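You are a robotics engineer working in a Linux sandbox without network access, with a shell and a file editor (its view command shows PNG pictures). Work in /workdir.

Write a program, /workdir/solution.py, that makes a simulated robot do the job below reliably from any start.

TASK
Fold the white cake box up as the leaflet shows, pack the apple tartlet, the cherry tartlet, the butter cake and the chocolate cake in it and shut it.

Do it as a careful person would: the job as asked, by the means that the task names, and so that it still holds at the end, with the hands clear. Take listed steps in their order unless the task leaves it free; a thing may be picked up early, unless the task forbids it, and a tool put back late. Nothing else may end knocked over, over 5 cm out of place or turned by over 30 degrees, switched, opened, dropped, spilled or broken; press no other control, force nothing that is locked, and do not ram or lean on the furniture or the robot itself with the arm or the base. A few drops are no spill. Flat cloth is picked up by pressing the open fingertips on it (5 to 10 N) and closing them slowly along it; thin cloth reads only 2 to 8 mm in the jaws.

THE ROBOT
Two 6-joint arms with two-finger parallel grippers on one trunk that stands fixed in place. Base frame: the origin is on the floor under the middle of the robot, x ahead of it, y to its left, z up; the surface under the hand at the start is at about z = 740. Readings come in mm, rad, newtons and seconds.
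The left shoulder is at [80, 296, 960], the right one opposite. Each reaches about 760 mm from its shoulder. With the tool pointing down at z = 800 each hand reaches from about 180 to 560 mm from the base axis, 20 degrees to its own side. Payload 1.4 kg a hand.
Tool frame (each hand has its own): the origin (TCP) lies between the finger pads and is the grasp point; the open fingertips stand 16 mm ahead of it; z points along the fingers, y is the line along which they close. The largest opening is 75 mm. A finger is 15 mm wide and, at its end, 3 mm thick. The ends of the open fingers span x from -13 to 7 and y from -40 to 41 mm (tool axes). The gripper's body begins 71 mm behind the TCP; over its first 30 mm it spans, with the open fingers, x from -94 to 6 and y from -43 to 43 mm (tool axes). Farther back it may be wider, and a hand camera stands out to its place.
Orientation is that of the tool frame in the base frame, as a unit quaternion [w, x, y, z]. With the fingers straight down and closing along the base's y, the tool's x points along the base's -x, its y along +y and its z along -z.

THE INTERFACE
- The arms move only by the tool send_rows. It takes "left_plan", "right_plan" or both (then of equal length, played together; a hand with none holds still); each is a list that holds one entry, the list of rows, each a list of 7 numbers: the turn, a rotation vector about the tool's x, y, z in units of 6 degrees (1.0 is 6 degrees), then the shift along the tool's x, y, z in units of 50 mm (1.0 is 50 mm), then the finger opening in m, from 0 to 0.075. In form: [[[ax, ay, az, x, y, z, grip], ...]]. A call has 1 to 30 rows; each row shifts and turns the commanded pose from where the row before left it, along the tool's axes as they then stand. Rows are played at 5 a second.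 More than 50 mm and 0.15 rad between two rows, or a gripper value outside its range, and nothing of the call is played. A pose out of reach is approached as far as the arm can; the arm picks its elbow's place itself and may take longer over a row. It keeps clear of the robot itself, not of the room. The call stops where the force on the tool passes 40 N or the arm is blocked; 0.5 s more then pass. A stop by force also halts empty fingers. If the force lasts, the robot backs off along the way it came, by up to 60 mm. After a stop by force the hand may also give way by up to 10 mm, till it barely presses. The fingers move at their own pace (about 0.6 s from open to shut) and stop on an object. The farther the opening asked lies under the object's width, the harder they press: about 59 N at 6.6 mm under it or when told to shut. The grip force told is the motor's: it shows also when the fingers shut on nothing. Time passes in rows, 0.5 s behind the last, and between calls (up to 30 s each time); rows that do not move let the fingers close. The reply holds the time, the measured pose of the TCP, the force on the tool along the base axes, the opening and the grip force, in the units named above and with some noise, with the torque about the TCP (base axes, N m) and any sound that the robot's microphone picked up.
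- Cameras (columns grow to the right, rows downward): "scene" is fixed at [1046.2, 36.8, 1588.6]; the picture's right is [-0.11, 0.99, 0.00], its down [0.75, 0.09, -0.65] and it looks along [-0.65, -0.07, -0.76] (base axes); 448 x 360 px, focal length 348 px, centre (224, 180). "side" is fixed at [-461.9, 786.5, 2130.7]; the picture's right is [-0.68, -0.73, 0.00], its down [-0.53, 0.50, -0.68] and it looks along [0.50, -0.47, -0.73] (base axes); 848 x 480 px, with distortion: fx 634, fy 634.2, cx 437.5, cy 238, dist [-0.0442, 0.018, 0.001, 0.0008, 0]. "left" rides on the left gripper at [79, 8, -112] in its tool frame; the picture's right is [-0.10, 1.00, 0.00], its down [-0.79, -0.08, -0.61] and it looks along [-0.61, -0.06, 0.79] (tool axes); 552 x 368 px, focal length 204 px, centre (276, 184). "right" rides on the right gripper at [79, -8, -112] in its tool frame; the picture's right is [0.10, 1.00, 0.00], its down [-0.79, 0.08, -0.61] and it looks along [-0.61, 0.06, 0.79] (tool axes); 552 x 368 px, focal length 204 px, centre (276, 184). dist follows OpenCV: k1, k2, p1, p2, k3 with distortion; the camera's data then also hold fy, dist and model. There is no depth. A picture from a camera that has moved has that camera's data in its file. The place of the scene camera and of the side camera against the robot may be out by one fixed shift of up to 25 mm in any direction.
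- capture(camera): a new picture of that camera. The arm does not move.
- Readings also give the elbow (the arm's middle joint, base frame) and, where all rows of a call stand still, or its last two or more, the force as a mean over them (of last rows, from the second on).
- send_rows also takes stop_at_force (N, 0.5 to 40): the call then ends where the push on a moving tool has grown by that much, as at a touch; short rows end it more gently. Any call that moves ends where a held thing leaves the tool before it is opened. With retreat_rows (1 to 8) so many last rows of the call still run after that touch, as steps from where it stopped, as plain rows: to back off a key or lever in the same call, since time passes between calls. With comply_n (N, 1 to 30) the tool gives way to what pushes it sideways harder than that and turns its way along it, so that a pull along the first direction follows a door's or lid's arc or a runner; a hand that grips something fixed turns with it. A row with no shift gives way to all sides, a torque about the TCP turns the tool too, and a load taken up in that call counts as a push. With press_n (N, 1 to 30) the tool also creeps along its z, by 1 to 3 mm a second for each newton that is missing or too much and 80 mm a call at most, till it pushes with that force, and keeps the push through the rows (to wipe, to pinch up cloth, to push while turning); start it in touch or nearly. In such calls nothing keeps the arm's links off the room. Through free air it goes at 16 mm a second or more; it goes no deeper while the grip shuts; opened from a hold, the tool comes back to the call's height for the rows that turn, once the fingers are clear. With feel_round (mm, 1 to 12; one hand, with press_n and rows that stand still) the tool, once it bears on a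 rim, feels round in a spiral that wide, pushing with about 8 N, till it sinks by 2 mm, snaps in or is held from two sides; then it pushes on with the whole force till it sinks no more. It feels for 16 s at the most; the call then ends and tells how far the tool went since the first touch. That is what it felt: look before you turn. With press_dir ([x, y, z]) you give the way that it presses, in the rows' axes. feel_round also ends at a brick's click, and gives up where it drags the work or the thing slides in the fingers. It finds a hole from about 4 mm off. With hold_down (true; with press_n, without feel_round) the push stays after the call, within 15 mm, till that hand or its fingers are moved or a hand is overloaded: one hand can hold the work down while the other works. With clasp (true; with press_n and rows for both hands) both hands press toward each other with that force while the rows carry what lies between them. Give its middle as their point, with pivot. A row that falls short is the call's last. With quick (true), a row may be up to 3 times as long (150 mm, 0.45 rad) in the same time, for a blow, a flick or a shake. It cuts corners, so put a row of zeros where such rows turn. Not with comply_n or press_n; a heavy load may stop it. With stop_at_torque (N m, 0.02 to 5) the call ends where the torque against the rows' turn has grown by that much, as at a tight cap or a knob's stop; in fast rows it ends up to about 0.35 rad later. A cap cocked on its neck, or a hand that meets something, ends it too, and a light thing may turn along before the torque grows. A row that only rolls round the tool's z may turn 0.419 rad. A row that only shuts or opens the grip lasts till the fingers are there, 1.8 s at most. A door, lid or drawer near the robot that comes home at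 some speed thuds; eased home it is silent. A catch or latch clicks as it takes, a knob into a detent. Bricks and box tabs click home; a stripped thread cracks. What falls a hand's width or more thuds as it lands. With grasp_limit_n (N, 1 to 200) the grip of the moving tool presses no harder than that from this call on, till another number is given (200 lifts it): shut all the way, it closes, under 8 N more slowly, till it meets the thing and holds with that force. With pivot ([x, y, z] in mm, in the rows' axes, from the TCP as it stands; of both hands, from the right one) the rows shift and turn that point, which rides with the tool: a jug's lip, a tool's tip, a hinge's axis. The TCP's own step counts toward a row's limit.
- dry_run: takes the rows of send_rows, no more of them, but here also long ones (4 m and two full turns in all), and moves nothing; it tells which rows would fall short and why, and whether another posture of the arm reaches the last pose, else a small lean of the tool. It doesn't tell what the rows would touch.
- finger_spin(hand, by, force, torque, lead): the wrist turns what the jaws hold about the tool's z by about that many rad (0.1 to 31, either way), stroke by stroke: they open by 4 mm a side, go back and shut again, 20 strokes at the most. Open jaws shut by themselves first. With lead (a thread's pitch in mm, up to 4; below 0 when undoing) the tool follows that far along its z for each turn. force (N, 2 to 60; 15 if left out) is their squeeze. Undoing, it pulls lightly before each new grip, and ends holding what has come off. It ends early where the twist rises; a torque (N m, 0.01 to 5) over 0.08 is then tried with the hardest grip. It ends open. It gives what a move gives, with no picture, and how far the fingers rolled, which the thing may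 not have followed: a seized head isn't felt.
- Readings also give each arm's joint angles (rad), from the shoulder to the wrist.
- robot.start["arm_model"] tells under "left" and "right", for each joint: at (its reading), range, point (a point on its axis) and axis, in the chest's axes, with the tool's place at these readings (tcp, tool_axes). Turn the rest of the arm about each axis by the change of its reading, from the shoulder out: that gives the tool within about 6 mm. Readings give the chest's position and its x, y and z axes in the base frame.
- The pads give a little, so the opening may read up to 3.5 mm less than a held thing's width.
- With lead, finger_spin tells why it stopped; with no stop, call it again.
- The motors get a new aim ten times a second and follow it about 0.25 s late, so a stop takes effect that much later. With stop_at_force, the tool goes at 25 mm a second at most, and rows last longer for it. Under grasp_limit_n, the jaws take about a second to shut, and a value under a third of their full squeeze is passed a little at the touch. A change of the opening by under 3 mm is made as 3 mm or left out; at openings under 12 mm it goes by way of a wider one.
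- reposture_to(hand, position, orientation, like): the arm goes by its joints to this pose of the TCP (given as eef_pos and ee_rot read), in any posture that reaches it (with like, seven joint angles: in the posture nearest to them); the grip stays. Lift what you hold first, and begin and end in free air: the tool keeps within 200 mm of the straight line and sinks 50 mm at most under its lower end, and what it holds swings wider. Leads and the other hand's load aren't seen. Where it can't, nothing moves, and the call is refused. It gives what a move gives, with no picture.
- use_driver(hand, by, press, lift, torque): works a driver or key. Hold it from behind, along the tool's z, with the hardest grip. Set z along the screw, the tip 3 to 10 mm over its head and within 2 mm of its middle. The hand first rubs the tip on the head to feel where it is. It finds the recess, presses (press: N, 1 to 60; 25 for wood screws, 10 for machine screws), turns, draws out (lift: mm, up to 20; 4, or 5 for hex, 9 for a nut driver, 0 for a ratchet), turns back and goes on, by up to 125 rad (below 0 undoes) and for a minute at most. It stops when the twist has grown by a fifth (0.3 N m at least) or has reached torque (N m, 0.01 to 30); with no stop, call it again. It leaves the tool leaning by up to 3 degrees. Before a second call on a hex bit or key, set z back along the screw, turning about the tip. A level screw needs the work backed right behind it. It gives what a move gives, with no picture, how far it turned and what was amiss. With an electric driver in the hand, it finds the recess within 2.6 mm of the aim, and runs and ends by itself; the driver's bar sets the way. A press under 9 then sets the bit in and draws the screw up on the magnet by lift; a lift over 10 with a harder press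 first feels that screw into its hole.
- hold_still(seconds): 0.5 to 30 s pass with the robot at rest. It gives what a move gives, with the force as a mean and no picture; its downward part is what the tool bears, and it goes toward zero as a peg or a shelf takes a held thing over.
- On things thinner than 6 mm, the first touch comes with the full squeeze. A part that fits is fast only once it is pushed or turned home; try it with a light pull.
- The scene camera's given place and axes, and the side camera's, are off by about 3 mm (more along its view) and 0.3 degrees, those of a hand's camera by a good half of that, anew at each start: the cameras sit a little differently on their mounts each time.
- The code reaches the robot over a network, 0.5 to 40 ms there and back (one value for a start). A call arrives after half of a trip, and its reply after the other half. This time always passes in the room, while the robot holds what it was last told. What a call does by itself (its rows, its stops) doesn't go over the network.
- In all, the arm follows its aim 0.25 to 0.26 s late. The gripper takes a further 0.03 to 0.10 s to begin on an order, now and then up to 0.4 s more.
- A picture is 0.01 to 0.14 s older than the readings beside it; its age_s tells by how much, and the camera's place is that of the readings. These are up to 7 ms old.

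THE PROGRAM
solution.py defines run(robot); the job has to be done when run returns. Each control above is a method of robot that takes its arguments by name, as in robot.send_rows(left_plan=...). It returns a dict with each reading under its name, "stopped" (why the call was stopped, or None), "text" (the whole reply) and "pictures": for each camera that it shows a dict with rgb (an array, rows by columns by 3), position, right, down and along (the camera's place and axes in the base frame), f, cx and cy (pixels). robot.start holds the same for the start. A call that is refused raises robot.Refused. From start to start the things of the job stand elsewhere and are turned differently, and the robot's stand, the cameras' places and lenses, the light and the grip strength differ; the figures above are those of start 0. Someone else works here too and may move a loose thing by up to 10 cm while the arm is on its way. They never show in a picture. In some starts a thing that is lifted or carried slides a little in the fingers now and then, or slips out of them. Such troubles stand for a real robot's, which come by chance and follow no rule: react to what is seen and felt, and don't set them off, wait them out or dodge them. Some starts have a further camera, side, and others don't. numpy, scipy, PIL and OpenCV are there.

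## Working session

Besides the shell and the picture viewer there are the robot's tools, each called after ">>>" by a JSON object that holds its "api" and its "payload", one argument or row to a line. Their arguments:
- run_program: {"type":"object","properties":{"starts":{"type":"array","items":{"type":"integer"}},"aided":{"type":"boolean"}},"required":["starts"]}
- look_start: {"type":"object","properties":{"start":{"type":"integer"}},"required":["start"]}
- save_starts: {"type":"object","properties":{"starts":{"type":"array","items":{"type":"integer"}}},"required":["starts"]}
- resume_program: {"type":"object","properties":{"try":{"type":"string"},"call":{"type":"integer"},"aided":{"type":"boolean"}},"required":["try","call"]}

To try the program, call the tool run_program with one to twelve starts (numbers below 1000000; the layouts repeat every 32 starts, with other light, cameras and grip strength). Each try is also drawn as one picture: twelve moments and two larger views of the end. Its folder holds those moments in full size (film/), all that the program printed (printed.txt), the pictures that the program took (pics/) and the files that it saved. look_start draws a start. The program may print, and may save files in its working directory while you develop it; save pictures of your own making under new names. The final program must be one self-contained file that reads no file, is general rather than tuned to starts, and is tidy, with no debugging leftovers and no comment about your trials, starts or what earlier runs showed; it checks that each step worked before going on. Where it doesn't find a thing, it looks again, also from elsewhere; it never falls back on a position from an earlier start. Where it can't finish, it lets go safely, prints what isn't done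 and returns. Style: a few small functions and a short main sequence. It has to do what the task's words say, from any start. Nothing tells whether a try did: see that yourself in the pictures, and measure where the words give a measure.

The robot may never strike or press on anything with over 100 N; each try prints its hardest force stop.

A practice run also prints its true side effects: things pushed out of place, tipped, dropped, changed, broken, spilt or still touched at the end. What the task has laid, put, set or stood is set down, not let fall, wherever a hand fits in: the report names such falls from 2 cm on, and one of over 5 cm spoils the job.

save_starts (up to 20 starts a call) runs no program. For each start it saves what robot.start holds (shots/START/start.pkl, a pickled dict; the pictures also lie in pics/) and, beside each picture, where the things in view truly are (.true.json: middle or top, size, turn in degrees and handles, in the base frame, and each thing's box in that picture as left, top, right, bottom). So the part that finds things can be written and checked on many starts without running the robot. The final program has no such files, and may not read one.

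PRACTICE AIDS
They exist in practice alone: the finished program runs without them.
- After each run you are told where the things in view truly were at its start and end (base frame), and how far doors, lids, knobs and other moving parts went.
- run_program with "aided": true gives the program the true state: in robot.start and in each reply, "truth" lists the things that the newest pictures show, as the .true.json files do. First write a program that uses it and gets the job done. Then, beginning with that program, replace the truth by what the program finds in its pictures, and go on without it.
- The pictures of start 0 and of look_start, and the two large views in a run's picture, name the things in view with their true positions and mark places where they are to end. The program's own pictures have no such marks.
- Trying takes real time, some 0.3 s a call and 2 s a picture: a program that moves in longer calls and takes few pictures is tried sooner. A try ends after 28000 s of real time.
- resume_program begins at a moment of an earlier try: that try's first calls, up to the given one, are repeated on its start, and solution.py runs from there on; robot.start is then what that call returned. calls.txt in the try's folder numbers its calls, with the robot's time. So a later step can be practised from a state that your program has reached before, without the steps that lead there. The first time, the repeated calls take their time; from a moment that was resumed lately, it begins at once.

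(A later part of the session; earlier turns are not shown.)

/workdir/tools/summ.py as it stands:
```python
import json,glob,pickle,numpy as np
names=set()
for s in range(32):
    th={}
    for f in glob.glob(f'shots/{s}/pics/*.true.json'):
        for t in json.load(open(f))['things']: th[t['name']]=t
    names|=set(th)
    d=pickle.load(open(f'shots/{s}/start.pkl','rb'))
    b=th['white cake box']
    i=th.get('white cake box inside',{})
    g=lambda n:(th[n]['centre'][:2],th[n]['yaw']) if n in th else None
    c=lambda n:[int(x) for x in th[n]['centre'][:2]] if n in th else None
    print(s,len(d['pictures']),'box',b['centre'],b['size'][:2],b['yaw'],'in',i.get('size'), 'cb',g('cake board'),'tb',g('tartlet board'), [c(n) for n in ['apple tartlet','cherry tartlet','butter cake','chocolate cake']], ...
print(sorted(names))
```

```bash
cd /workdir && cat runs/041_start20/log.txt | cut -c1-300 | tail -32; cat dev/h1.py | head -80; python3 tools/summ.py | head -40
```

```text
   more -0.1
   more -0.6
   more -0.5
   more 0.5
   more 1.1
 419 over off [-0.5 -1.4  3.3] [-0.7  0.1  0. ] F [-0.3  1.5  2.9] w 70.4 0.8 oF [-0.9 -0.9 11. ] | [395.  -7. 741.  -1.   0.] bac=90.6 fla=52.8 fro=90.4 lbe=91.9 lw=102.1 lid=54.4 rbe=91.7 rs=89.9 rw=95.7 top=89.0
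 422 at flap off [1.2 1.6 0.9] [ 0.4 -0.2  0.2] F [ 0.2 -1.  -1.2] w 0.0 37.8 oF [-1.3  2.   3.1] | [395.  -7. 741.  -1.   0.] bac=90.6 fla=52.8 lbe=91.9 ls=89.2 lw=102.1 lid=54.7 rbe=91.7 rs=89.9 rw=95.7 top=89.0
 424 touch off [-1.   2.7 -0.2] [0.  0.2 0.3] F [ 0.5 -1.   1. ] w 0.0 38.1 oF [-0.6  1.8  1.9] | [395.  -7. 741.  -1.   0.] bac=90.6 fla=52.8 fro=89.4 lbe=91.9 lw=102.1 lid=54.8 rbe=91.7 rs=89.9 rw=95.7 top=89.0
  at bac=88.8 fla=64.5 lid=58.6 more [ 0.  -0.   0.1] L -0.4
 426 flap off [-1.7  0.  -1.2] [-0.1  0.7 -0.2] F [ 0.8 -1.4  1.3] w 0.0 38.5 oF [ 0.2 -0.2  1.7] | [394.  -7. 741.  -1.   0.] bac=90.5 fla=64.6 fro=89.4 lbe=91.9 lw=102.1 lid=56.9 rbe=91.7 rs=89.9 rw=95.7 top=89.0
  at bac=87.3 fla=79.9 lid=60.8 more [ 0.  -0.   0.3] L -0.4
 428 flap off [-2.  -0.  -1.5] [-0.5  0.5 -0.1] F [ 0.3 -2.   1.6] w 0.0 38.6 oF [-0.2  2.6  0.2] | [394.  -7. 741.  -1.   0.] bac=89.8 fla=80.8 fro=89.4 lbe=91.9 lw=102.1 lid=58.4 rbe=91.7 rs=89.9 rw=95.7 top=89.0
  at bac=86.2 fla=91.4 lid=62.4 more [ 0.  -0.1  0.6] L -0.4
 430 flap off [-2.5  0.5 -2.3] [-0.4  0.5 -0. ] F [ 0.8 -3.3  1. ] w 0.0 38.1 oF [-0.7  2.6  2.1] | [394.  -7. 741.  -1.   0.] bac=88.6 fla=93.0 fro=89.4 lbe=91.9 lw=102.1 lid=60.2 rbe=91.7 rs=89.9 rw=95.7 top=89.0
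  at bac=85.0 fla=103.0 lid=64.0 more [ 0.  -0.6  0.6] L -0.4
 432 flap off [-3.7  4.4  0.2] [0.4 0.1 0.6] F [-0.5 -5.2  0.3] w 0.0 37.9 oF [-1.4  3.6  1. ] | [394.  -7. 741.  -1.   0.] bac=88.8 fla=112.3 fro=89.4 inn=90.1 lbe=91.9 lw=102.1 lid=60.2 rbe=91.7 rw=95.7 top=89.0
  at bac=85.0 fla=103.0 lid=64.0 more [ 0.  -1.2  0.6] L -0.3
 434 flap off [-3.3  4.3  0.1] [0.3 0.1 0.4] F [-0.5 -3.1  1.1] w 0.0 38.4 oF [-1.   3.8  1.5] | [394.  -7. 741.  -1.   0.] bac=88.8 fla=112.5 fro=89.4 inn=90.1 lbe=91.9 lw=102.1 lid=60.2 rbe=91.7 rw=95.7 top=89.0
  at bac=85.0 fla=102.8 lid=67.8 more [ 0.  -2.   0.5] L 0.1
 436 flap off [-2.8  6.3  0.5] [0.2 0.4 0.5] F [-0.6 -2.9  0.2] w 0.0 38.4 oF [-0.6  2.9  1.3] | [394.  -7. 741.  -1.   0.] bac=89.9 fla=117.3 fro=89.4 inn=90.1 lbe=91.9 lw=102.1 lid=61.2 rbe=91.7 rw=95.7 top=89.0
  at bac=85.0 fla=102.4 lid=73.4 more [ 0.  -2.7  0.3] L 0.5
 438 flap off [-2.1  5.8  1.8] [ 0.4 -0.2  0.8] F [ 0.  -2.   0.7] w 0.0 38.8 oF [-1.6  2.9  2.3] | [394.  -7. 741.  -1.   0.] bac=90.6 fla=117.2 fro=89.4 inn=90.1 lbe=91.8 lw=102.1 lid=64.9 rbe=91.7 rw=95.7 top=89.0
  at bac=85.0 fla=102.2 lid=77.2 more [ 0.  -3.3  0.1] L 0.8
 440 flap off [-1.9  4.8  1.5] [ 0.3 -0.   0.6] F [-0.1 -2.2  0. ] w 0.0 37.8 oF [-2.4  2.2  1.8] | [394.  -7. 741.  -1.   0.] bac=90.6 fla=115.6 fro=89.4 inn=90.1 lbe=91.8 lw=102.1 lid=68.3 rbe=91.7 rw=95.7 top=89.0
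  at bac=85.0 fla=102.0 lid=81.0 more [ 0.  -3.9 -0.1] L 0.7
 442 flap off [-3.2  4.4  1.2] [0.1 0.3 0.9] F [ 0.6 -0.1  0.7] w 0.0 37.4 oF [-2.5  3.4  2.8] | [394.  -7. 741.  -1.   0.] bac=90.6 fla=115.2 fro=89.4 inn=90.1 lbe=91.8 lw=102.1 lid=72.1 rbe=91.7 rw=95.7 top=89.0
SAVED entered at call 442
 444 out off [-0.9  4.3  0.6] [ 0.2 -0.1  0.5] F [ 1.3  0.8 -0.6] w 0.0 38.0 oF [-0.   1.7  3.6] | [394. -10. 741.  -1.   0.] bac=86.3 fla=92.0 fro=89.4 inn=90.1 lbe=89.7 lw=102.1 lid=81.7 rbe=90.4 rw=95.7 top=89.1
 447 home off [-6.2 -4.2 -5.9] [-2.6  1.3 -0.5] F [-3.3 -3.3 16.9] w 0.0 38.2 oF [-0.6  0.3  0.7] | [394. -10. 741.  -2.   0.] bac=87.8 fla=84.7 fro=90.6 lbe=89.5 ls=89.4 lw=101.9 lid=93.7 rbe=89.9 rw=95.7 top=90.9
 451 shut off [1.2 1.2 1.1] [-0.2  0.  -0.1] F [ 0.9 -0.2 -0.9] w 0.0 37.8 oF [-0.3  0.1 -1. ] | [395.  -9. 742.  -1.   0.] bac=87.5 fla=84.6 fro=89.4 lbe=89.4 lw=101.9 lid=93.8 rbe=89.9 rs=89.9 rw=95.7 top=90.7
 453 later off [1.2 1.2 1.1] [-0.2  0.  -0.1] F [ 0.9 -0.2 -0.9] w 0.0 37.8 oF [-0.3  0.1 -1. ] | [395.  -9. 742.  -1.   0.] bac=87.5 fla=84.6 fro=89.4 lbe=89.4 lw=101.9 lid=93.8 rbe=89.9 rs=89.9 rw=95.7 top=90.7
def run(robot):
    rig = Rig(Count(robot))
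    survey(rig); save(rig, 'cal')
    import json, glob
    tr = begin(robot); th = {t['name']: t for f in glob.glob(f'/workdir/shots/{tr.layout}/pics/*.true.json') for t in json.load(open(f))['things']}
    for arm, names in zip(rig.arms, (('butter cake', 'chocolate cake'), ('apple tartlet', 'cherry tartlet'))):
        rig.park(rig.other(arm))
        for n in names:
            if face(rig, arm, np.array(th[n]['centre']), 200):
                v = rig.snap(arm); pickle.dump(dict(pic=v.pic, pose=v.pose, truth=rig.truth), open(f'cake{rig.robot.calls:03d}.pkl', 'wb'))
    arm = rig.arms[int(rig.place[1] > 0)]
    rig.park(rig.other(arm))
    home = unit((arm.point[0] - rig.box[:3, 3]) * [1, 1, 0])
    R = turn(Z, np.degrees(np.arctan2(-home[1], -home[0]))) @ DOWN
    T = tool_at(rig.box[:3, 3] + 3 * Z, R)
    rig.travel(arm, pose(45 * Z) @ T, 70); rig.look(arm)
    rig.move(arm, [pose(u * Z) @ T for u in (35, 25, 16, 9, 4, 1, 0, 0, 0, 0)], push=np.outer([0] * 6 + [3, 6, 10, 14], -Z)); peek(rig, 'on', arm)
    T2 = pose(home * 50) @ T
    rig.go(arm, T2, push=-14 * Z + 4 * home, step=5); peek(rig, 'dragged', arm)
    rig.go(arm, T2 @ pose([0, 0, 0], turn(Z, 15)), push=-14 * Z); peek(rig, 'turned', arm)
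    rig.go(arm, pose(45 * Z) @ T2)
0 4 box [377.0, 157.0, 741.0] [173.0, 148.0] -110.0 in [146.0, 111.0] cb ([380.0, -149.0], -168.0) tb ([403.0, 375.0], 62.0) [[441, 354], [365, 395], [371, -107], [389, -191]] 960.0 [1.0, 0.0, 0.0]
1 4 box [429.0, -17.0, 741.0] [173.0, 148.0] -68.0 in [146.0, 111.0] cb None tb ([357.0, 302.0], 4.0) [[360, 259], [354, 345], [531, -291], [531, -377]] 959.9 [1.0, 0.0, 0.0]
2 4 box [473.0, 197.0, 741.0] [173.0, 148.0] -70.0 in [146.0, 111.0] cb ([563.0, -205.0], 40.0) tb ([467.0, 478.0], -161.0) [[453, 519], [481, 438], [591, -238], [536, -172]] 960.1 [1.0, 0.0, 0.0]
3 4 box [408.0, -87.0, 741.0] [173.0, 148.0] -67.0 in [146.0, 111.0] cb None tb ([352.0, 255.0], 154.0) [[370, 294], [333, 216], [507, -286], [554, -359]] 959.9 [1.0, 0.0, 0.0]
4 4 box [468.0, 69.0, 741.0] [173.0, 148.0] 95.0 in [146.0, 111.0] cb ([318.0, -299.0], 154.0) tb None [[266, 327], [351, 339], [337, -260], [299, -338]] 959.9 [1.0, 0.0, 0.0]
5 4 box [402.0, 20.0, 741.0] [173.0, 148.0] -111.0 in [146.0, 111.0] cb ([365.0, -271.0], 98.0) tb ([467.0, 314.0], -11.0) [[459, 272], [475, 356], [408, -265], [323, -277]] 959.9 [1.0, 0.0, 0.0]
6 4 box [405.0, -21.0, 741.0] [173.0, 148.0] -102.0 in [146.0, 111.0] cb None tb None [[394, 322], [429, 401], [332, -402], [416, -385]] 960.1 [1.0, 0.0, 0.0]
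7 4 box [457.0, -94.0, 741.0] [173.0, 148.0] -99.0 in [146.0, 111.0] cb ([410.0, -300.0], 106.0) tb ([376.0, 210.0], -53.0) [[342, 184], [410, 236], [451, -289], [368, -312]] 960.0 [1.0, 0.0, 0.0]
8 4 box [335.0, -4.0, 741.0] [173.0, 148.0] -86.0 in [146.0, 111.0] cb None tb ([301.0, 349.0], 116.0) [[340, 368], [262, 331], [554, -258], [469, -272]] 959.9 [1.0, 0.0, 0.0]
9 4 box [408.0, -30.0, 741.0] [173.0, 148.0] -46.0 in [146.0, 111.0] cb ([362.0, -314.0], 118.0) tb ([283.0, 298.0], -10.0) [[275, 255], [290, 340], [400, -293], [324, -334]] 959.9 [1.0, 0.0, 0.0]
10 4 box [391.0, 61.0, 741.0] [173.0, 148.0] -112.0 in [146.0, 111.0] cb None tb ([359.0, 348.0], -79.0) [[317, 340], [401, 357], [327, -239], [385, -303]] 960.1 [1.0, 0.0, 0.0]
11 4 box [449.0, 70.0, 741.0] [173.0, 148.0] -97.0 in [146.0, 111.0] cb ([437.0, -242.0], 26.0) tb ([498.0, 300.0], -61.0) [[460, 279], [536, 320], [456, -280], [418, -203]] 960.0 [1.0, 0.0, 0.0]
12 4 box [447.0, -102.0, 741.0] [173.0, 148.0] -57.0 in [146.0, 111.0] cb ([375.0, -416.0], -96.0) tb ([403.0, 185.0], 64.0) [[442, 166], [365, 204], [332, -412], [418, -421]] 959.9 [1.0, 0.0, 0.0]
13 4 box [464.0, 5.0, 741.0] [173.0, 148.0] -60.0 in [146.0, 111.0] cb ([536.0, -260.0], -5.0) tb ([461.0, 367.0], 68.0) [[501, 350], [421, 383], [532, -303], [540, -217]] 959.9 [1.0, 0.0, 0.0]
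14 4 box [416.0, 178.0, 741.0] [173.0, 148.0] -73.0 in [146.0, 111.0] cb ([426.0, -164.0], -15.0) tb ([366.0, 414.0], 62.0) [[404, 394], [328, 434], [415, -206], [437, -123]] 959.9 [1.0, 0.0, 0.0]
15 4 box [325.0, 109.0, 741.0] [173.0, 148.0] -98.0 in [146.0, 111.0] cb ([355.0, -137.0], -91.0) tb ([409.0, 419.0], 160.0) [[424, 459], [394, 379], [312, -136], [398, -138]] 959.9 [1.0, 0.0, 0.0]
16 4 box [411.0, -59.0, 741.0] [173.0, 148.0] -57.0 in [146.0, 111.0] cb None tb ([350.0, 287.0], -151.0) [[329, 325], [371, 250], [403, -383], [317, -388]] 960.1 [1.0, 0.0, 0.0]
17 4 box [395.0, 28.0, 741.0] [173.0, 148.0] -55.0 in [146.0, 111.0] cb ([405.0, -295.0], 42.0) tb ([289.0, 308.0], 40.0) [[317, 274], [262, 341], [434, -327], [377, -262]] 960.2 [1.0, 0.0, 0.0]
18 4 box [338.0, 122.0, 741.0] [173.0, 148.0] -99.0 in [146.0, 111.0] cb ([362.0, -191.0], 165.0) tb ([327.0, 394.0], -167.0) [[317, 435], [337, 352], [373, -150], [351, -233]] 960.0 [1.0, 0.0, 0.0]
19 4 box [383.0, -23.0, 741.0] [173.0, 148.0] -105.0 in [146.0, 111.0] cb ([361.0, -321.0], 14.0) tb None [[405, 346], [461, 281], [371, -363], [350, -279]] 960.0 [1.0, 0.0, 0.0]
20 4 box [403.0, 38.0, 741.0] [173.0, 148.0] -104.0 in [146.0, 111.0] cb None tb ([359.0, 334.0], 1.0) [[360, 291], [359, 377], [294, -331], [380, -324]] 959.9 [1.0, 0.0, 0.0]
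21 4 box [520.0, 147.0, 741.0] [173.0, 148.0] 79.0 in [146.0, 111.0] cb ([453.0, -298.0], -20.0) tb None [[630, 418], [547, 439], [438, -338], [468, -258]] 960.0 [1.0, 0.0, 0.0]
22 4 box [386.0, 13.0, 741.0] [173.0, 148.0] 69.0 in [146.0, 111.0] cb ([326.0, -302.0], -149.0) tb None [[351, 392], [339, 307], [303, -265], [348, -339]] 960.0 [1.0, 0.0, 0.0]
23 4 box [490.0, 160.0, 741.0] [173.0, 148.0] -43.0 in [146.0, 111.0] cb ([476.0, -275.0], 122.0) tb ([459.0, 438.0], -39.0) [[432, 404], [486, 471], [512, -252], [439, -298]] 960.1 [1.0, 0.0, 0.0]
24 4 box [408.0, 129.0, 741.0] [173.0, 148.0] -92.0 in [146.0, 111.0] cb None tb ([409.0, 354.0], 114.0) [[448, 372], [369, 337], [425, -272], [349, -232]] 960.2 [1.0, 0.0, 0.0]
25 4 box [401.0, 128.0, 741.0] [173.0, 148.0] -123.0 in [146.0, 111.0] cb ([457.0, -189.0], 72.0) tb None [[551, 314], [535, 399], [498, -202], [416, -175]] 960.2 [1.0, 0.0, 0.0]
26 4 box [358.0, 48.0, 741.0] [173.0, 148.0] 161.0 in [146.0, 111.0] cb None tb ([368.0, 401.0], -156.0) [[350, 440], [386, 361], [530, -313], [446, -332]] 960.0 [1.0, 0.0, 0.0]
27 4 box [346.0, -85.0, 741.0] [173.0, 148.0] -90.0 in [146.0, 111.0] cb ([327.0, -308.0], -99.0) tb ([318.0, 194.0], 99.0) [[360, 201], [275, 187], [285, -301], [370, -314]] 959.9 [1.0, 0.0, 0.0]
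28 4 box [449.0, 65.0, 741.0] [173.0, 148.0] -108.0 in [146.0, 111.0] cb None tb ([539.0, 430.0], -86.0) [[496, 427], [581, 434], [556, -252], [552, -338]] 960.1 [1.0, 0.0, 0.0]
29 4 box [465.0, -44.0, 741.0] [173.0, 148.0] -114.0 in [146.0, 111.0] cb ([370.0, -390.0], -69.0) tb ([360.0, 190.0], 83.0) [[402, 185], [317, 195], [330, -405], [410, -374]] 960.0 [1.0, 0.0, 0.0]
30 4 box [414.0, 112.0, 741.0] [173.0, 148.0] -81.0 in [146.0, 111.0] cb ([448.0, -140.0], -28.0) tb ([412.0, 398.0], 135.0) [[442, 429], [382, 368], [428, -178], [468, -102]] 959.9 [1.0, 0.0, 0.0]
31 4 box [359.0, 65.0, 741.0] [173.0, 148.0] -88.0 in [146.0, 111.0] cb ([387.0, -228.0], -77.0) tb None [[528, 269], [446, 297], [345, -238], [429, -218]] 960.1 [1.0, 0.0, 0.0]
['apple tartlet', 'butter cake', 'cake board', 'cherry tartlet', 'chocolate cake', 'tartlet board', 'white cake box', 'white cake box back wall', 'white cake box front wall', 'white cake box inner wall', 'white cake box inside', 'white cake box left back ear', 'white cake box left front ear', 'white cake box left lid wing', 'white cake box left side', 'white cake box lid', 'white cake box lid flap', 'white cake box right back ear', 'white cake box right front ear', 'white cake box right lid wing', 'white cake box right side', 'white cake box wall top']
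```

```bash
cd /workdir && for s in 13 20 5 26; do echo "== $s"; grep -E "STEP (bend|roll)|edge|bent [0-9]| set off|rolled|squeezed|pressed|locked| down off|TROUBLE" runs/046_start$s/log.txt | grep -v cake | sed -E 's/ (l[bf]e|r[bf]e)=[-0-9.]+//g; s/ oF \[[^]]*\]//' | awk '/STEP bend/{p=1} p' | cut -c1-210 | head -${N:-24}; done
```

```text
== 13
STEP bend right side 124.4
 66 edge off [-11.8  -6.1  -1.5] [-1.2  1.3  0.7] F [ 2.9 -2.8  0.3] w 44.9 0.8 | [462.   6. 741. -60.   0.] ls=10.3 rs=31.2
 74 bent 3.4 off [ 31.6  -2.6 -19.5] [-0.9 -6.2 -1.4] F [7.  0.6 4.4] w 45.1 2.7 | [463.  11. 741. -57.   0.] ls=10.3 rs=69.5
 79 set off [1.1 2.7 3.2] [ 0.6 -0.7  0. ] F [-0.7 -1.2 -0.4] w 44.5 0.0 | [462.  12. 742. -57.   0.] ls=10.3 rs=39.3
TROUBLE the right side is not seen to stay up
STEP bend right side 235.3
 109 edge off [-37.1  -7.8  -3.6] [-2.9  5.7  0.2] F [ 0.5 -0.4  0. ] w 44.5 0.0 | [462.  12. 741. -57.   0.] ls=10.3 rs=39.3
 116 bent 0.2 off [-2.3 -0.7  0.4] [-0.3  0.6 -0.1] F [ 0.6  0.2 -0.3] w 44.5 0.2 | [462.  12. 741. -57.   0.] ls=10.3 rs=39.3
 121 set off [-0.2  3.1  3.7] [0.7 0.3 0. ] F [-0.  -1.2 -0.3] w 44.5 0.0 | [462.  12. 742. -57.   0.] ls=10.3 rs=39.3
TROUBLE the right side is not seen to stay up
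STEP bend right side 334.3
 149 edge off [-35.6  -7.5  -3.3] [-2.6  5.6  0.3] F [-0.1 -2.2 -0.1] w 44.5 0.1 | [462.  12. 741. -57.   0.] ls=10.3 rs=39.3
 156 bent 0.2 off [-2.  -1.2  1.2] [-0.4  0.4 -0.1] F [-0.6 -2.9  0.3] w 44.5 0.1 | [462.  12. 741. -57.   0.] ls=10.3 rs=39.3
 161 set off [-1.4  0.9  1.7] [-0.   0.1 -0. ] F [ 1.8  2.2 -0.1] w 44.5 0.0 | [461.  12. 742. -57.   0.] ls=10.3 rs=39.3
TROUBLE the right side is not seen to stay up
STEP bend right side 433.4
 190 edge off [-34.8  -3.4  -4.8] [-2.   5.8  0.5] F [ 0.   0.  -0.5] w 44.5 0.0 | [461.  12. 741. -57.   0.] ls=10.3 rs=38.9
 202 set off [ 0.   2.  -2.1] [0.1 0.3 0.5] F [-0.3 -1.1  0.3] w 44.5 0.0 | [460.  13. 742. -57.   0.] ls=10.3 rs=38.8
TROUBLE the right side is not seen to stay up
STEP bend right side 534.2
 231 edge off [-32.7  -5.8  -0.8] [-2.6  5.5  0.6] F [ 0.4  2.3 -0.5] w 44.5 0.0 | [460.  13. 741. -57.   0.] ls=10.3 rs=38.8
 243 set off [-0.4  1.1  3.6] [0.1 0.4 0.3] F [-0.9 -0.7 -1.6] w 44.5 0.0 | [459.  13. 742. -57.   0.] ls=10.3 rs=38.8
TROUBLE the right side is not seen to stay up
== 20
STEP bend right side 113.6
 63 edge off [-2.6  0.1 -1.2] [-0.2  0.4 -0.1] F [ 5.9 -1.7  0.2] w 45.1 1.5 | [ 402.   39.  741. -104.    0.] ls=10.8 rs=18.9
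 71 bent 10.0 off [7.6 2.3 3.1] [-0.1 -1.9 -0.5] F [ 4.9 -0.9 11.7] w 44.4 0.1 | [ 403.   39.  741. -103.    0.] ls=10.8 rs=142.8
 76 set off [ 0.6 -0.3  0.8] [-0.3 -0.1  0.3] F [ 0.1 -1.3 -1.3] w 44.7 0.0 | [ 402.   40.  742. -103.    0.] ls=10.8 rs=85.9
STEP bend left side 157.8
 85 edge off [ 1.6 -0.5  3.9] [ 0.2 -0.7  0.5] F [-7.6 -1.4  4.5] w 45.1 1.7 | [ 402.   40.  741. -103.    0.] ls=10.9 rs=85.9
 93 bent 10.4 off [-2.3  2.9  7.4] [0.8 0.4 0.6] F [-3.4 -2.1 15.8] w 44.2 0.1 | [ 404.   36.  741. -105.    0.] ls=144.5 rs=85.9
 98 set off [ 2.2  0.1 -2. ] [-0.2 -0.  -0. ] F [ 0.2  0.7 -0.4] w 44.7 0.0 | [ 403.   36.  742. -105.    0.] ls=87.1 rs=85.9
 213 down off [-0.8 -1.  -3.1] [-0.1  0.1 -0.1] F [ 1.8  0.9 -1.6] w 34.1 0.0 | [418.  -5. 742. -51.   0.] fro=18.5 ls=87.7 rs=86.3
STEP roll_over inner 439.4
 236 rolled off [ 1.7  0.3 -5.6] [ 0.  -0.8 -0.6] F [0.3 3.9 3.4] w 48.0 1.1 | [399. -25. 741. -41.   0.] fro=87.1 inn=23.4 ls=89.7 rs=89.7 top=95.2
 238 down off [ 1.6  0.3 -1.6] [-0.2 -0.3 -0.6] F [-0.5 -2.9  6.3] w 36.3 1.1 | [399. -25. 741. -41.   0.] fro=89.6 inn=49.0 ls=90.1 rs=90.1 top=97.2
 240 squeezed off [ 1.8  1.1 -0.7] [ 0.1 -0.4 -0.4] F [-0.5 -0.9  0.7] w 8.8 32.2 | [399. -25. 741. -41.   0.] fro=90.2 inn=108.2 ls=88.4 rs=88.4 top=72.0
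 244 pressed off [ 1.4 -8.4 -9.8] [-2.  -0.8 -0. ] F [-0.2 -0.4 27.6] w 0.0 38.9 | [399. -25. 741. -41.   0.] fro=89.5 inn=97.8 ls=88.8 rs=88.8 top=81.2 heard=click, click
 249 locked 2 off [ 1.3  1.7 -3.2] [-0.2 -0.3 -0.3] F [-0.4 -0.2 -0.2] w 0.0 38.6 | [398. -25. 742. -41.   0.] fro=89.5 inn=97.7 ls=88.8 rs=88.8 top=81.4
 267 edge off [4.4 0.4 2.7] [-0.6 -0.9 -0.2] F [-6.1 -1.   3.8] w 45.8 2.8 | [342.  -8. 742. -91.   0.] ls=88.8 rs=88.8
 283 edge off [-2.  -3.7 -1.1] [-1.1  0.3 -0.2] F [ 6.3 -0.4  4.5] w 45.1 2.6 | [338.  -7. 742. -93.   0.] ls=88.8 rs=88.8 rw=8.3
STEP bend right wing 590.6
 298 edge off [-3.  -1.3  0.5] [-0.6  0.5 -0.1] F [ 6.7 -2.2  3.9] w 45.1 1.7 | [335.  -7. 742. -92.   0.] ls=88.8 lw=7.5 rs=88.8 rw=15.0
 306 bent 2.5 off [ 1.5 -1.1 -2.7] [-0.5 -0.7 -0.4] F [ 1.2 -2.2  3.2] w 44.7 0.0 | [336.  -7. 742. -92.   0.] ls=88.8 lw=7.5 rs=88.8 rw=166.0
 311 set off [ 0.  -2.5 -6. ] [-0.5 -0.3 -0.1] F [ 0.  -0.6 -1. ] w 44.7 0.1 | [334.  -7. 742. -92.   0.] ls=88.8 lw=7.5 rs=88.8 rw=99.0
STEP bend left wing 636.1
 320 edge off [ 2.5 -1.7  2.5] [-0.3  0.2 -0.1] F [-7.6 -0.9  4.7] w 45.1 2.4 | [334.  -7. 742. -92.   0.] ls=88.8 lw=6.9 rs=88.8 rw=99.0
 328 bent 3.5 off [ 3.   1.7 -0.1] [ 0.8  0.1 -0.3] F [-1.3  0.1  5.1] w 44.4 0.1 | [337.  -4. 742. -94.   0.] ls=88.8 lw=163.6 rs=88.8 rw=99.0
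== 5
STEP bend right side 115.3
 60 edge off [-2.1 -1.5  0.3] [-0.1  0.3 -0.2] F [ 6.2 -1.3  0.9] w 45.5 2.3 | [ 401.   22.  741. -111.    0.] ls=11.2 rs=13.8
 68 bent 11.3 off [1.4 0.3 7.1] [-0.  -0.1 -0.3] F [ 5.   0.2 12.1] w 44.8 0.0 | [ 402.   23.  741. -109.    0.] ls=11.2 rs=145.4
 73 set off [ 1.5 -2.1  0.6] [ 0.  -0.1 -0. ] F [ 1.1 -0.6 -1.2] w 45.1 0.0 | [ 402.   23.  742. -109.    0.] ls=11.2 rs=89.2
STEP bend left side 157.4
 83 edge off [3.2 0.2 1.8] [-0.  -0.2  0.2] F [-6.   1.8  3.1] w 45.5 1.7 | [ 402.   23.  741. -109.    0.] ls=14.1 rs=89.2
 91 bent 8.4 off [-4.9  1.7  4.6] [0.5 0.9 0.2] F [-3.5  2.3 11.3] w 45.1 0.1 | [ 403.   21.  741. -111.    0.] ls=140.2 rs=89.2
 96 set off [ 0.9 -4.1 -3.6] [-0.5  0.1 -0. ] F [-0.4 -1.1 -0.9] w 45.1 0.2 | [ 402.   20.  742. -111.    0.] ls=84.0 rs=89.2
 208 down off [-2.1 -0.9 -0.4] [-0.3  0.2 -0.3] F [ 0.1 -0.1 -1. ] w 34.0 0.1 | [421.  -6. 742. -52.   0.] fro=20.7 ls=84.5 rs=88.9
STEP roll_over inner 437.8
 230 rolled off [ 0.5  1.2 -2.9] [ 0.5  0.1 -0.8] F [0.2 3.6 4.6] w 48.1 2.1 | [409. -28. 741. -51.   0.] fro=86.5 inn=24.9 ls=90.4 rs=89.7 top=92.6
 232 down off [ 1.  -0.2 -1.1] [ 0.5  0.2 -0.8] F [ 0.5 -1.3  2.8] w 36.3 2.4 | [409. -28. 741. -51.   0.] fro=88.4 inn=49.0 ls=90.2 rs=90.2 top=97.2
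 234 squeezed off [0.7 1.4 0.2] [ 0.4 -0.3 -0.4] F [ 0.3 -0.5 -0.7] w 8.5 38.5 | [410. -27. 741. -51.   0.] fro=89.9 inn=108.3 ls=88.4 rs=90.1 top=71.9
 238 pressed off [ -1.  -11.3 -10.6] [-2.1  0.7 -0.1] F [-0.1 -0.8 26.8] w 0.0 46.2 | [410. -27. 741. -51.   0.] fro=89.5 inn=98.0 ls=88.8 rs=90.1 top=81.0 heard=click, click
 243 locked 2 off [ 0.8 -1.   1.1] [-0.3  0.1 -0. ] F [ 0.6 -0.1 -0.8] w 0.0 45.8 | [409. -27. 742. -51.   0.] fro=89.5 inn=98.0 ls=88.8 rs=90.1 top=81.0
 261 edge off [ 4.3 -3.7  1.2] [-0.5 -0.6 -0.6] F [-6.9 -1.7  3.2] w 45.1 2.9 | [347.  -8. 742. -91.   0.] ls=88.8 rs=90.1
 276 edge off [-2.3 -4.   0.6] [-0.6  0.7 -0.2] F [ 7.6 -2.3  3.5] w 45.9 2.8 | [345.  -7. 742. -92.   0.] ls=88.8 rs=90.1 rw=7.9
STEP bend right wing 584.8
 291 edge off [-3.  -5.5  1.4] [-0.8  0.4 -0.1] F [ 6.3 -0.8  2.6] w 45.9 2.0 | [338.  -8. 742. -90.   0.] ls=88.8 lw=8.4 rs=90.0 rw=12.6
 299 bent 3.6 off [-3.6  0.5 -0.6] [ 0.   0.2 -0.1] F [ 0.2 -1.1  3.4] w 45.1 0.1 | [342. -13. 742. -87.   0.] ls=88.8 lw=8.4 rs=90.0 rw=164.1
 304 set off [ 0.7 -0.7 -1.6] [-0.6 -0.1 -0.3] F [-0.1 -0.1 -1.2] w 45.5 0.0 | [340. -13. 742. -87.   0.] ls=88.8 lw=8.4 rs=90.0 rw=97.9
STEP bend left wing 631.6
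 314 edge off [ 2.9 -0.8  1.3] [ 0.  -0.1 -0. ] F [-8.3 -4.6  2.5] w 45.5 2.6 | [340. -13. 742. -87.   0.] ls=88.8 lw=8.5 rs=90.0 rw=97.9
 322 bent 3.7 off [ 3.8  3.  -0.8] [ 0.9 -0.2 -0.5] F [-0.   2.5  3.5] w 45.1 0.1 | [342. -11. 742. -88.   0.] ls=88.8 lw=162.4 rs=90.0 rw=97.9
== 26
STEP bend right side 118.2
 62 edge off [-6.7 -6.8 -0.8] [-1.6  0.6  1.3] F [ 7.7 -3.   5.9] w 45.1 1.9 | [355.  46. 741. 158.   0.] ls=11.9 rs=14.7
 70 bent 8.6 off [ 2.  -4.7  6.9] [ 1.4 -1.2  1.1] F [ 6.4 -4.6 19.3] w 44.7 0.0 | [356.  46. 741. 158.   0.] ls=11.9 rs=145.2
 75 set off [ 2.3 -0.6  0.3] [-0.3  0.1 -0. ] F [-0.2  0.5 -1. ] w 44.7 0.1 | [356.  46. 742. 158.   0.] ls=11.9 rs=86.0
STEP bend left side 160.3
 84 edge off [ 2.7  4.7 -1.3] [ 0.6 -0.6 -0.1] F [-6.6  1.1  0.4] w 45.8 2.3 | [356.  46. 741. 158.   0.] ls=12.6 rs=86.0
 92 bent 7.3 off [-7.   4.8  5.1] [ 0.8  0.8 -1. ] F [-4.2  3.6 12.4] w 45.1 0.1 | [356.  46. 741. 158.   0.] ls=144.7 rs=86.0
 97 set off [ 1.8  0.8 -1.2] [ 0.4 -0.2  0.6] F [-0.9 -0.5 -0.6] w 45.3 0.0 | [355.  46. 742. 158.   0.] ls=86.6 rs=86.0
 207 down off [2.6 1.2 1.6] [ 0.  -0.   0.2] F [-1.2  0.1 -0.2] w 34.1 0.1 | [ 337.   30.  742. -169.    0.] fro=19.4 ls=84.5 rs=86.5
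STEP roll_over inner 436.9
 218 rolled off [ 1.   0.5 -3.8] [ 0.1 -0.   0.6] F [0.3 1.3 5.8] w 48.0 1.2 | [ 337.   30.  741. -169.    0.] fro=85.2 inn=21.0 ls=90.1 rs=89.8 top=92.0
 220 down off [-0.5  0.5 -4.1] [0.3 0.3 0.4] F [-1.2 -2.3  1. ] w 36.3 2.4 | [ 337.   30.  741. -169.    0.] fro=89.7 inn=45.7 ls=90.1 rs=90.1 top=97.3
 222 squeezed off [-1.4 -0.6 -3.4] [-0.   0.6  0.1] F [-1.5  0.8 -2.7] w 8.6 44.0 | [ 337.   30.  741. -169.    0.] fro=89.9 inn=109.0 ls=88.7 rs=88.4 top=71.2
 226 pressed off [ 0.5 -7.2 -8.9] [-1.7  0.3 -0.1] F [-0.  -1.2 27.5] w 0.0 36.5 | [ 337.   30.  741. -169.    0.] fro=89.7 inn=108.3 ls=88.7 rs=88.4 top=69.7
 231 locked 0 off [-1.6 -3.6  1. ] [-0.6  0.5  0. ] F [ 0.2 -0.7 -1.7] w 0.0 37.0 | [ 337.   30.  742. -169.    0.] fro=51.4 inn=63.3 ls=87.2 rs=86.6 top=52.5
TROUBLE the tabs did not click home
STEP roll_over inner 525.2
 256 rolled off [  3.4 -25.4 -12.1] [-5.7  0.1 -0.1] F [-0.4  1.4  1.5] w 48.4 0.7 | [ 337.   30.  741. -169.    0.] fro=25.2 inn=64.5 ls=87.2 rs=86.5 top=57.5
 258 down off [  0.9 -15.   -1. ] [-3.1  0.1  0.4] F [-0.7 -3.9  6.7] w 36.7 2.5 | [ 337.   30.  741. -169.    0.] inn=94.5 ls=87.2 rs=86.5 top=90.0
 260 squeezed off [-3.7  7.  -0.6] [1.8 0.8 0.6] F [-0.  -0.7  0.1] w 0.4 51.9 | [ 337.   30.  741. -169.    0.] fro=16.2 inn=63.2 ls=86.9 rs=86.3 top=54.6
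 264 pressed off [  2.5 -23.2 -49.4] [-5.4  0.4  0. ] F [-0.   0.4  0.7] w 0.0 42.2 | [ 337.   30.  741. -169.    0.] fro=7.4 inn=58.5 ls=86.9 rs=86.3 top=48.9
 269 locked 0 off [-4.  -3.8 -0.6] [-0.8  0.3  0.2] F [ 0.1 -1.3 -0.4] w 0.0 41.6 | [ 337.   30.  742. -169.    0.] fro=15.3 inn=57.1 ls=86.9 rs=86.3 top=48.1
TROUBLE the tabs did not click home
STEP roll_over inner 605.8
```

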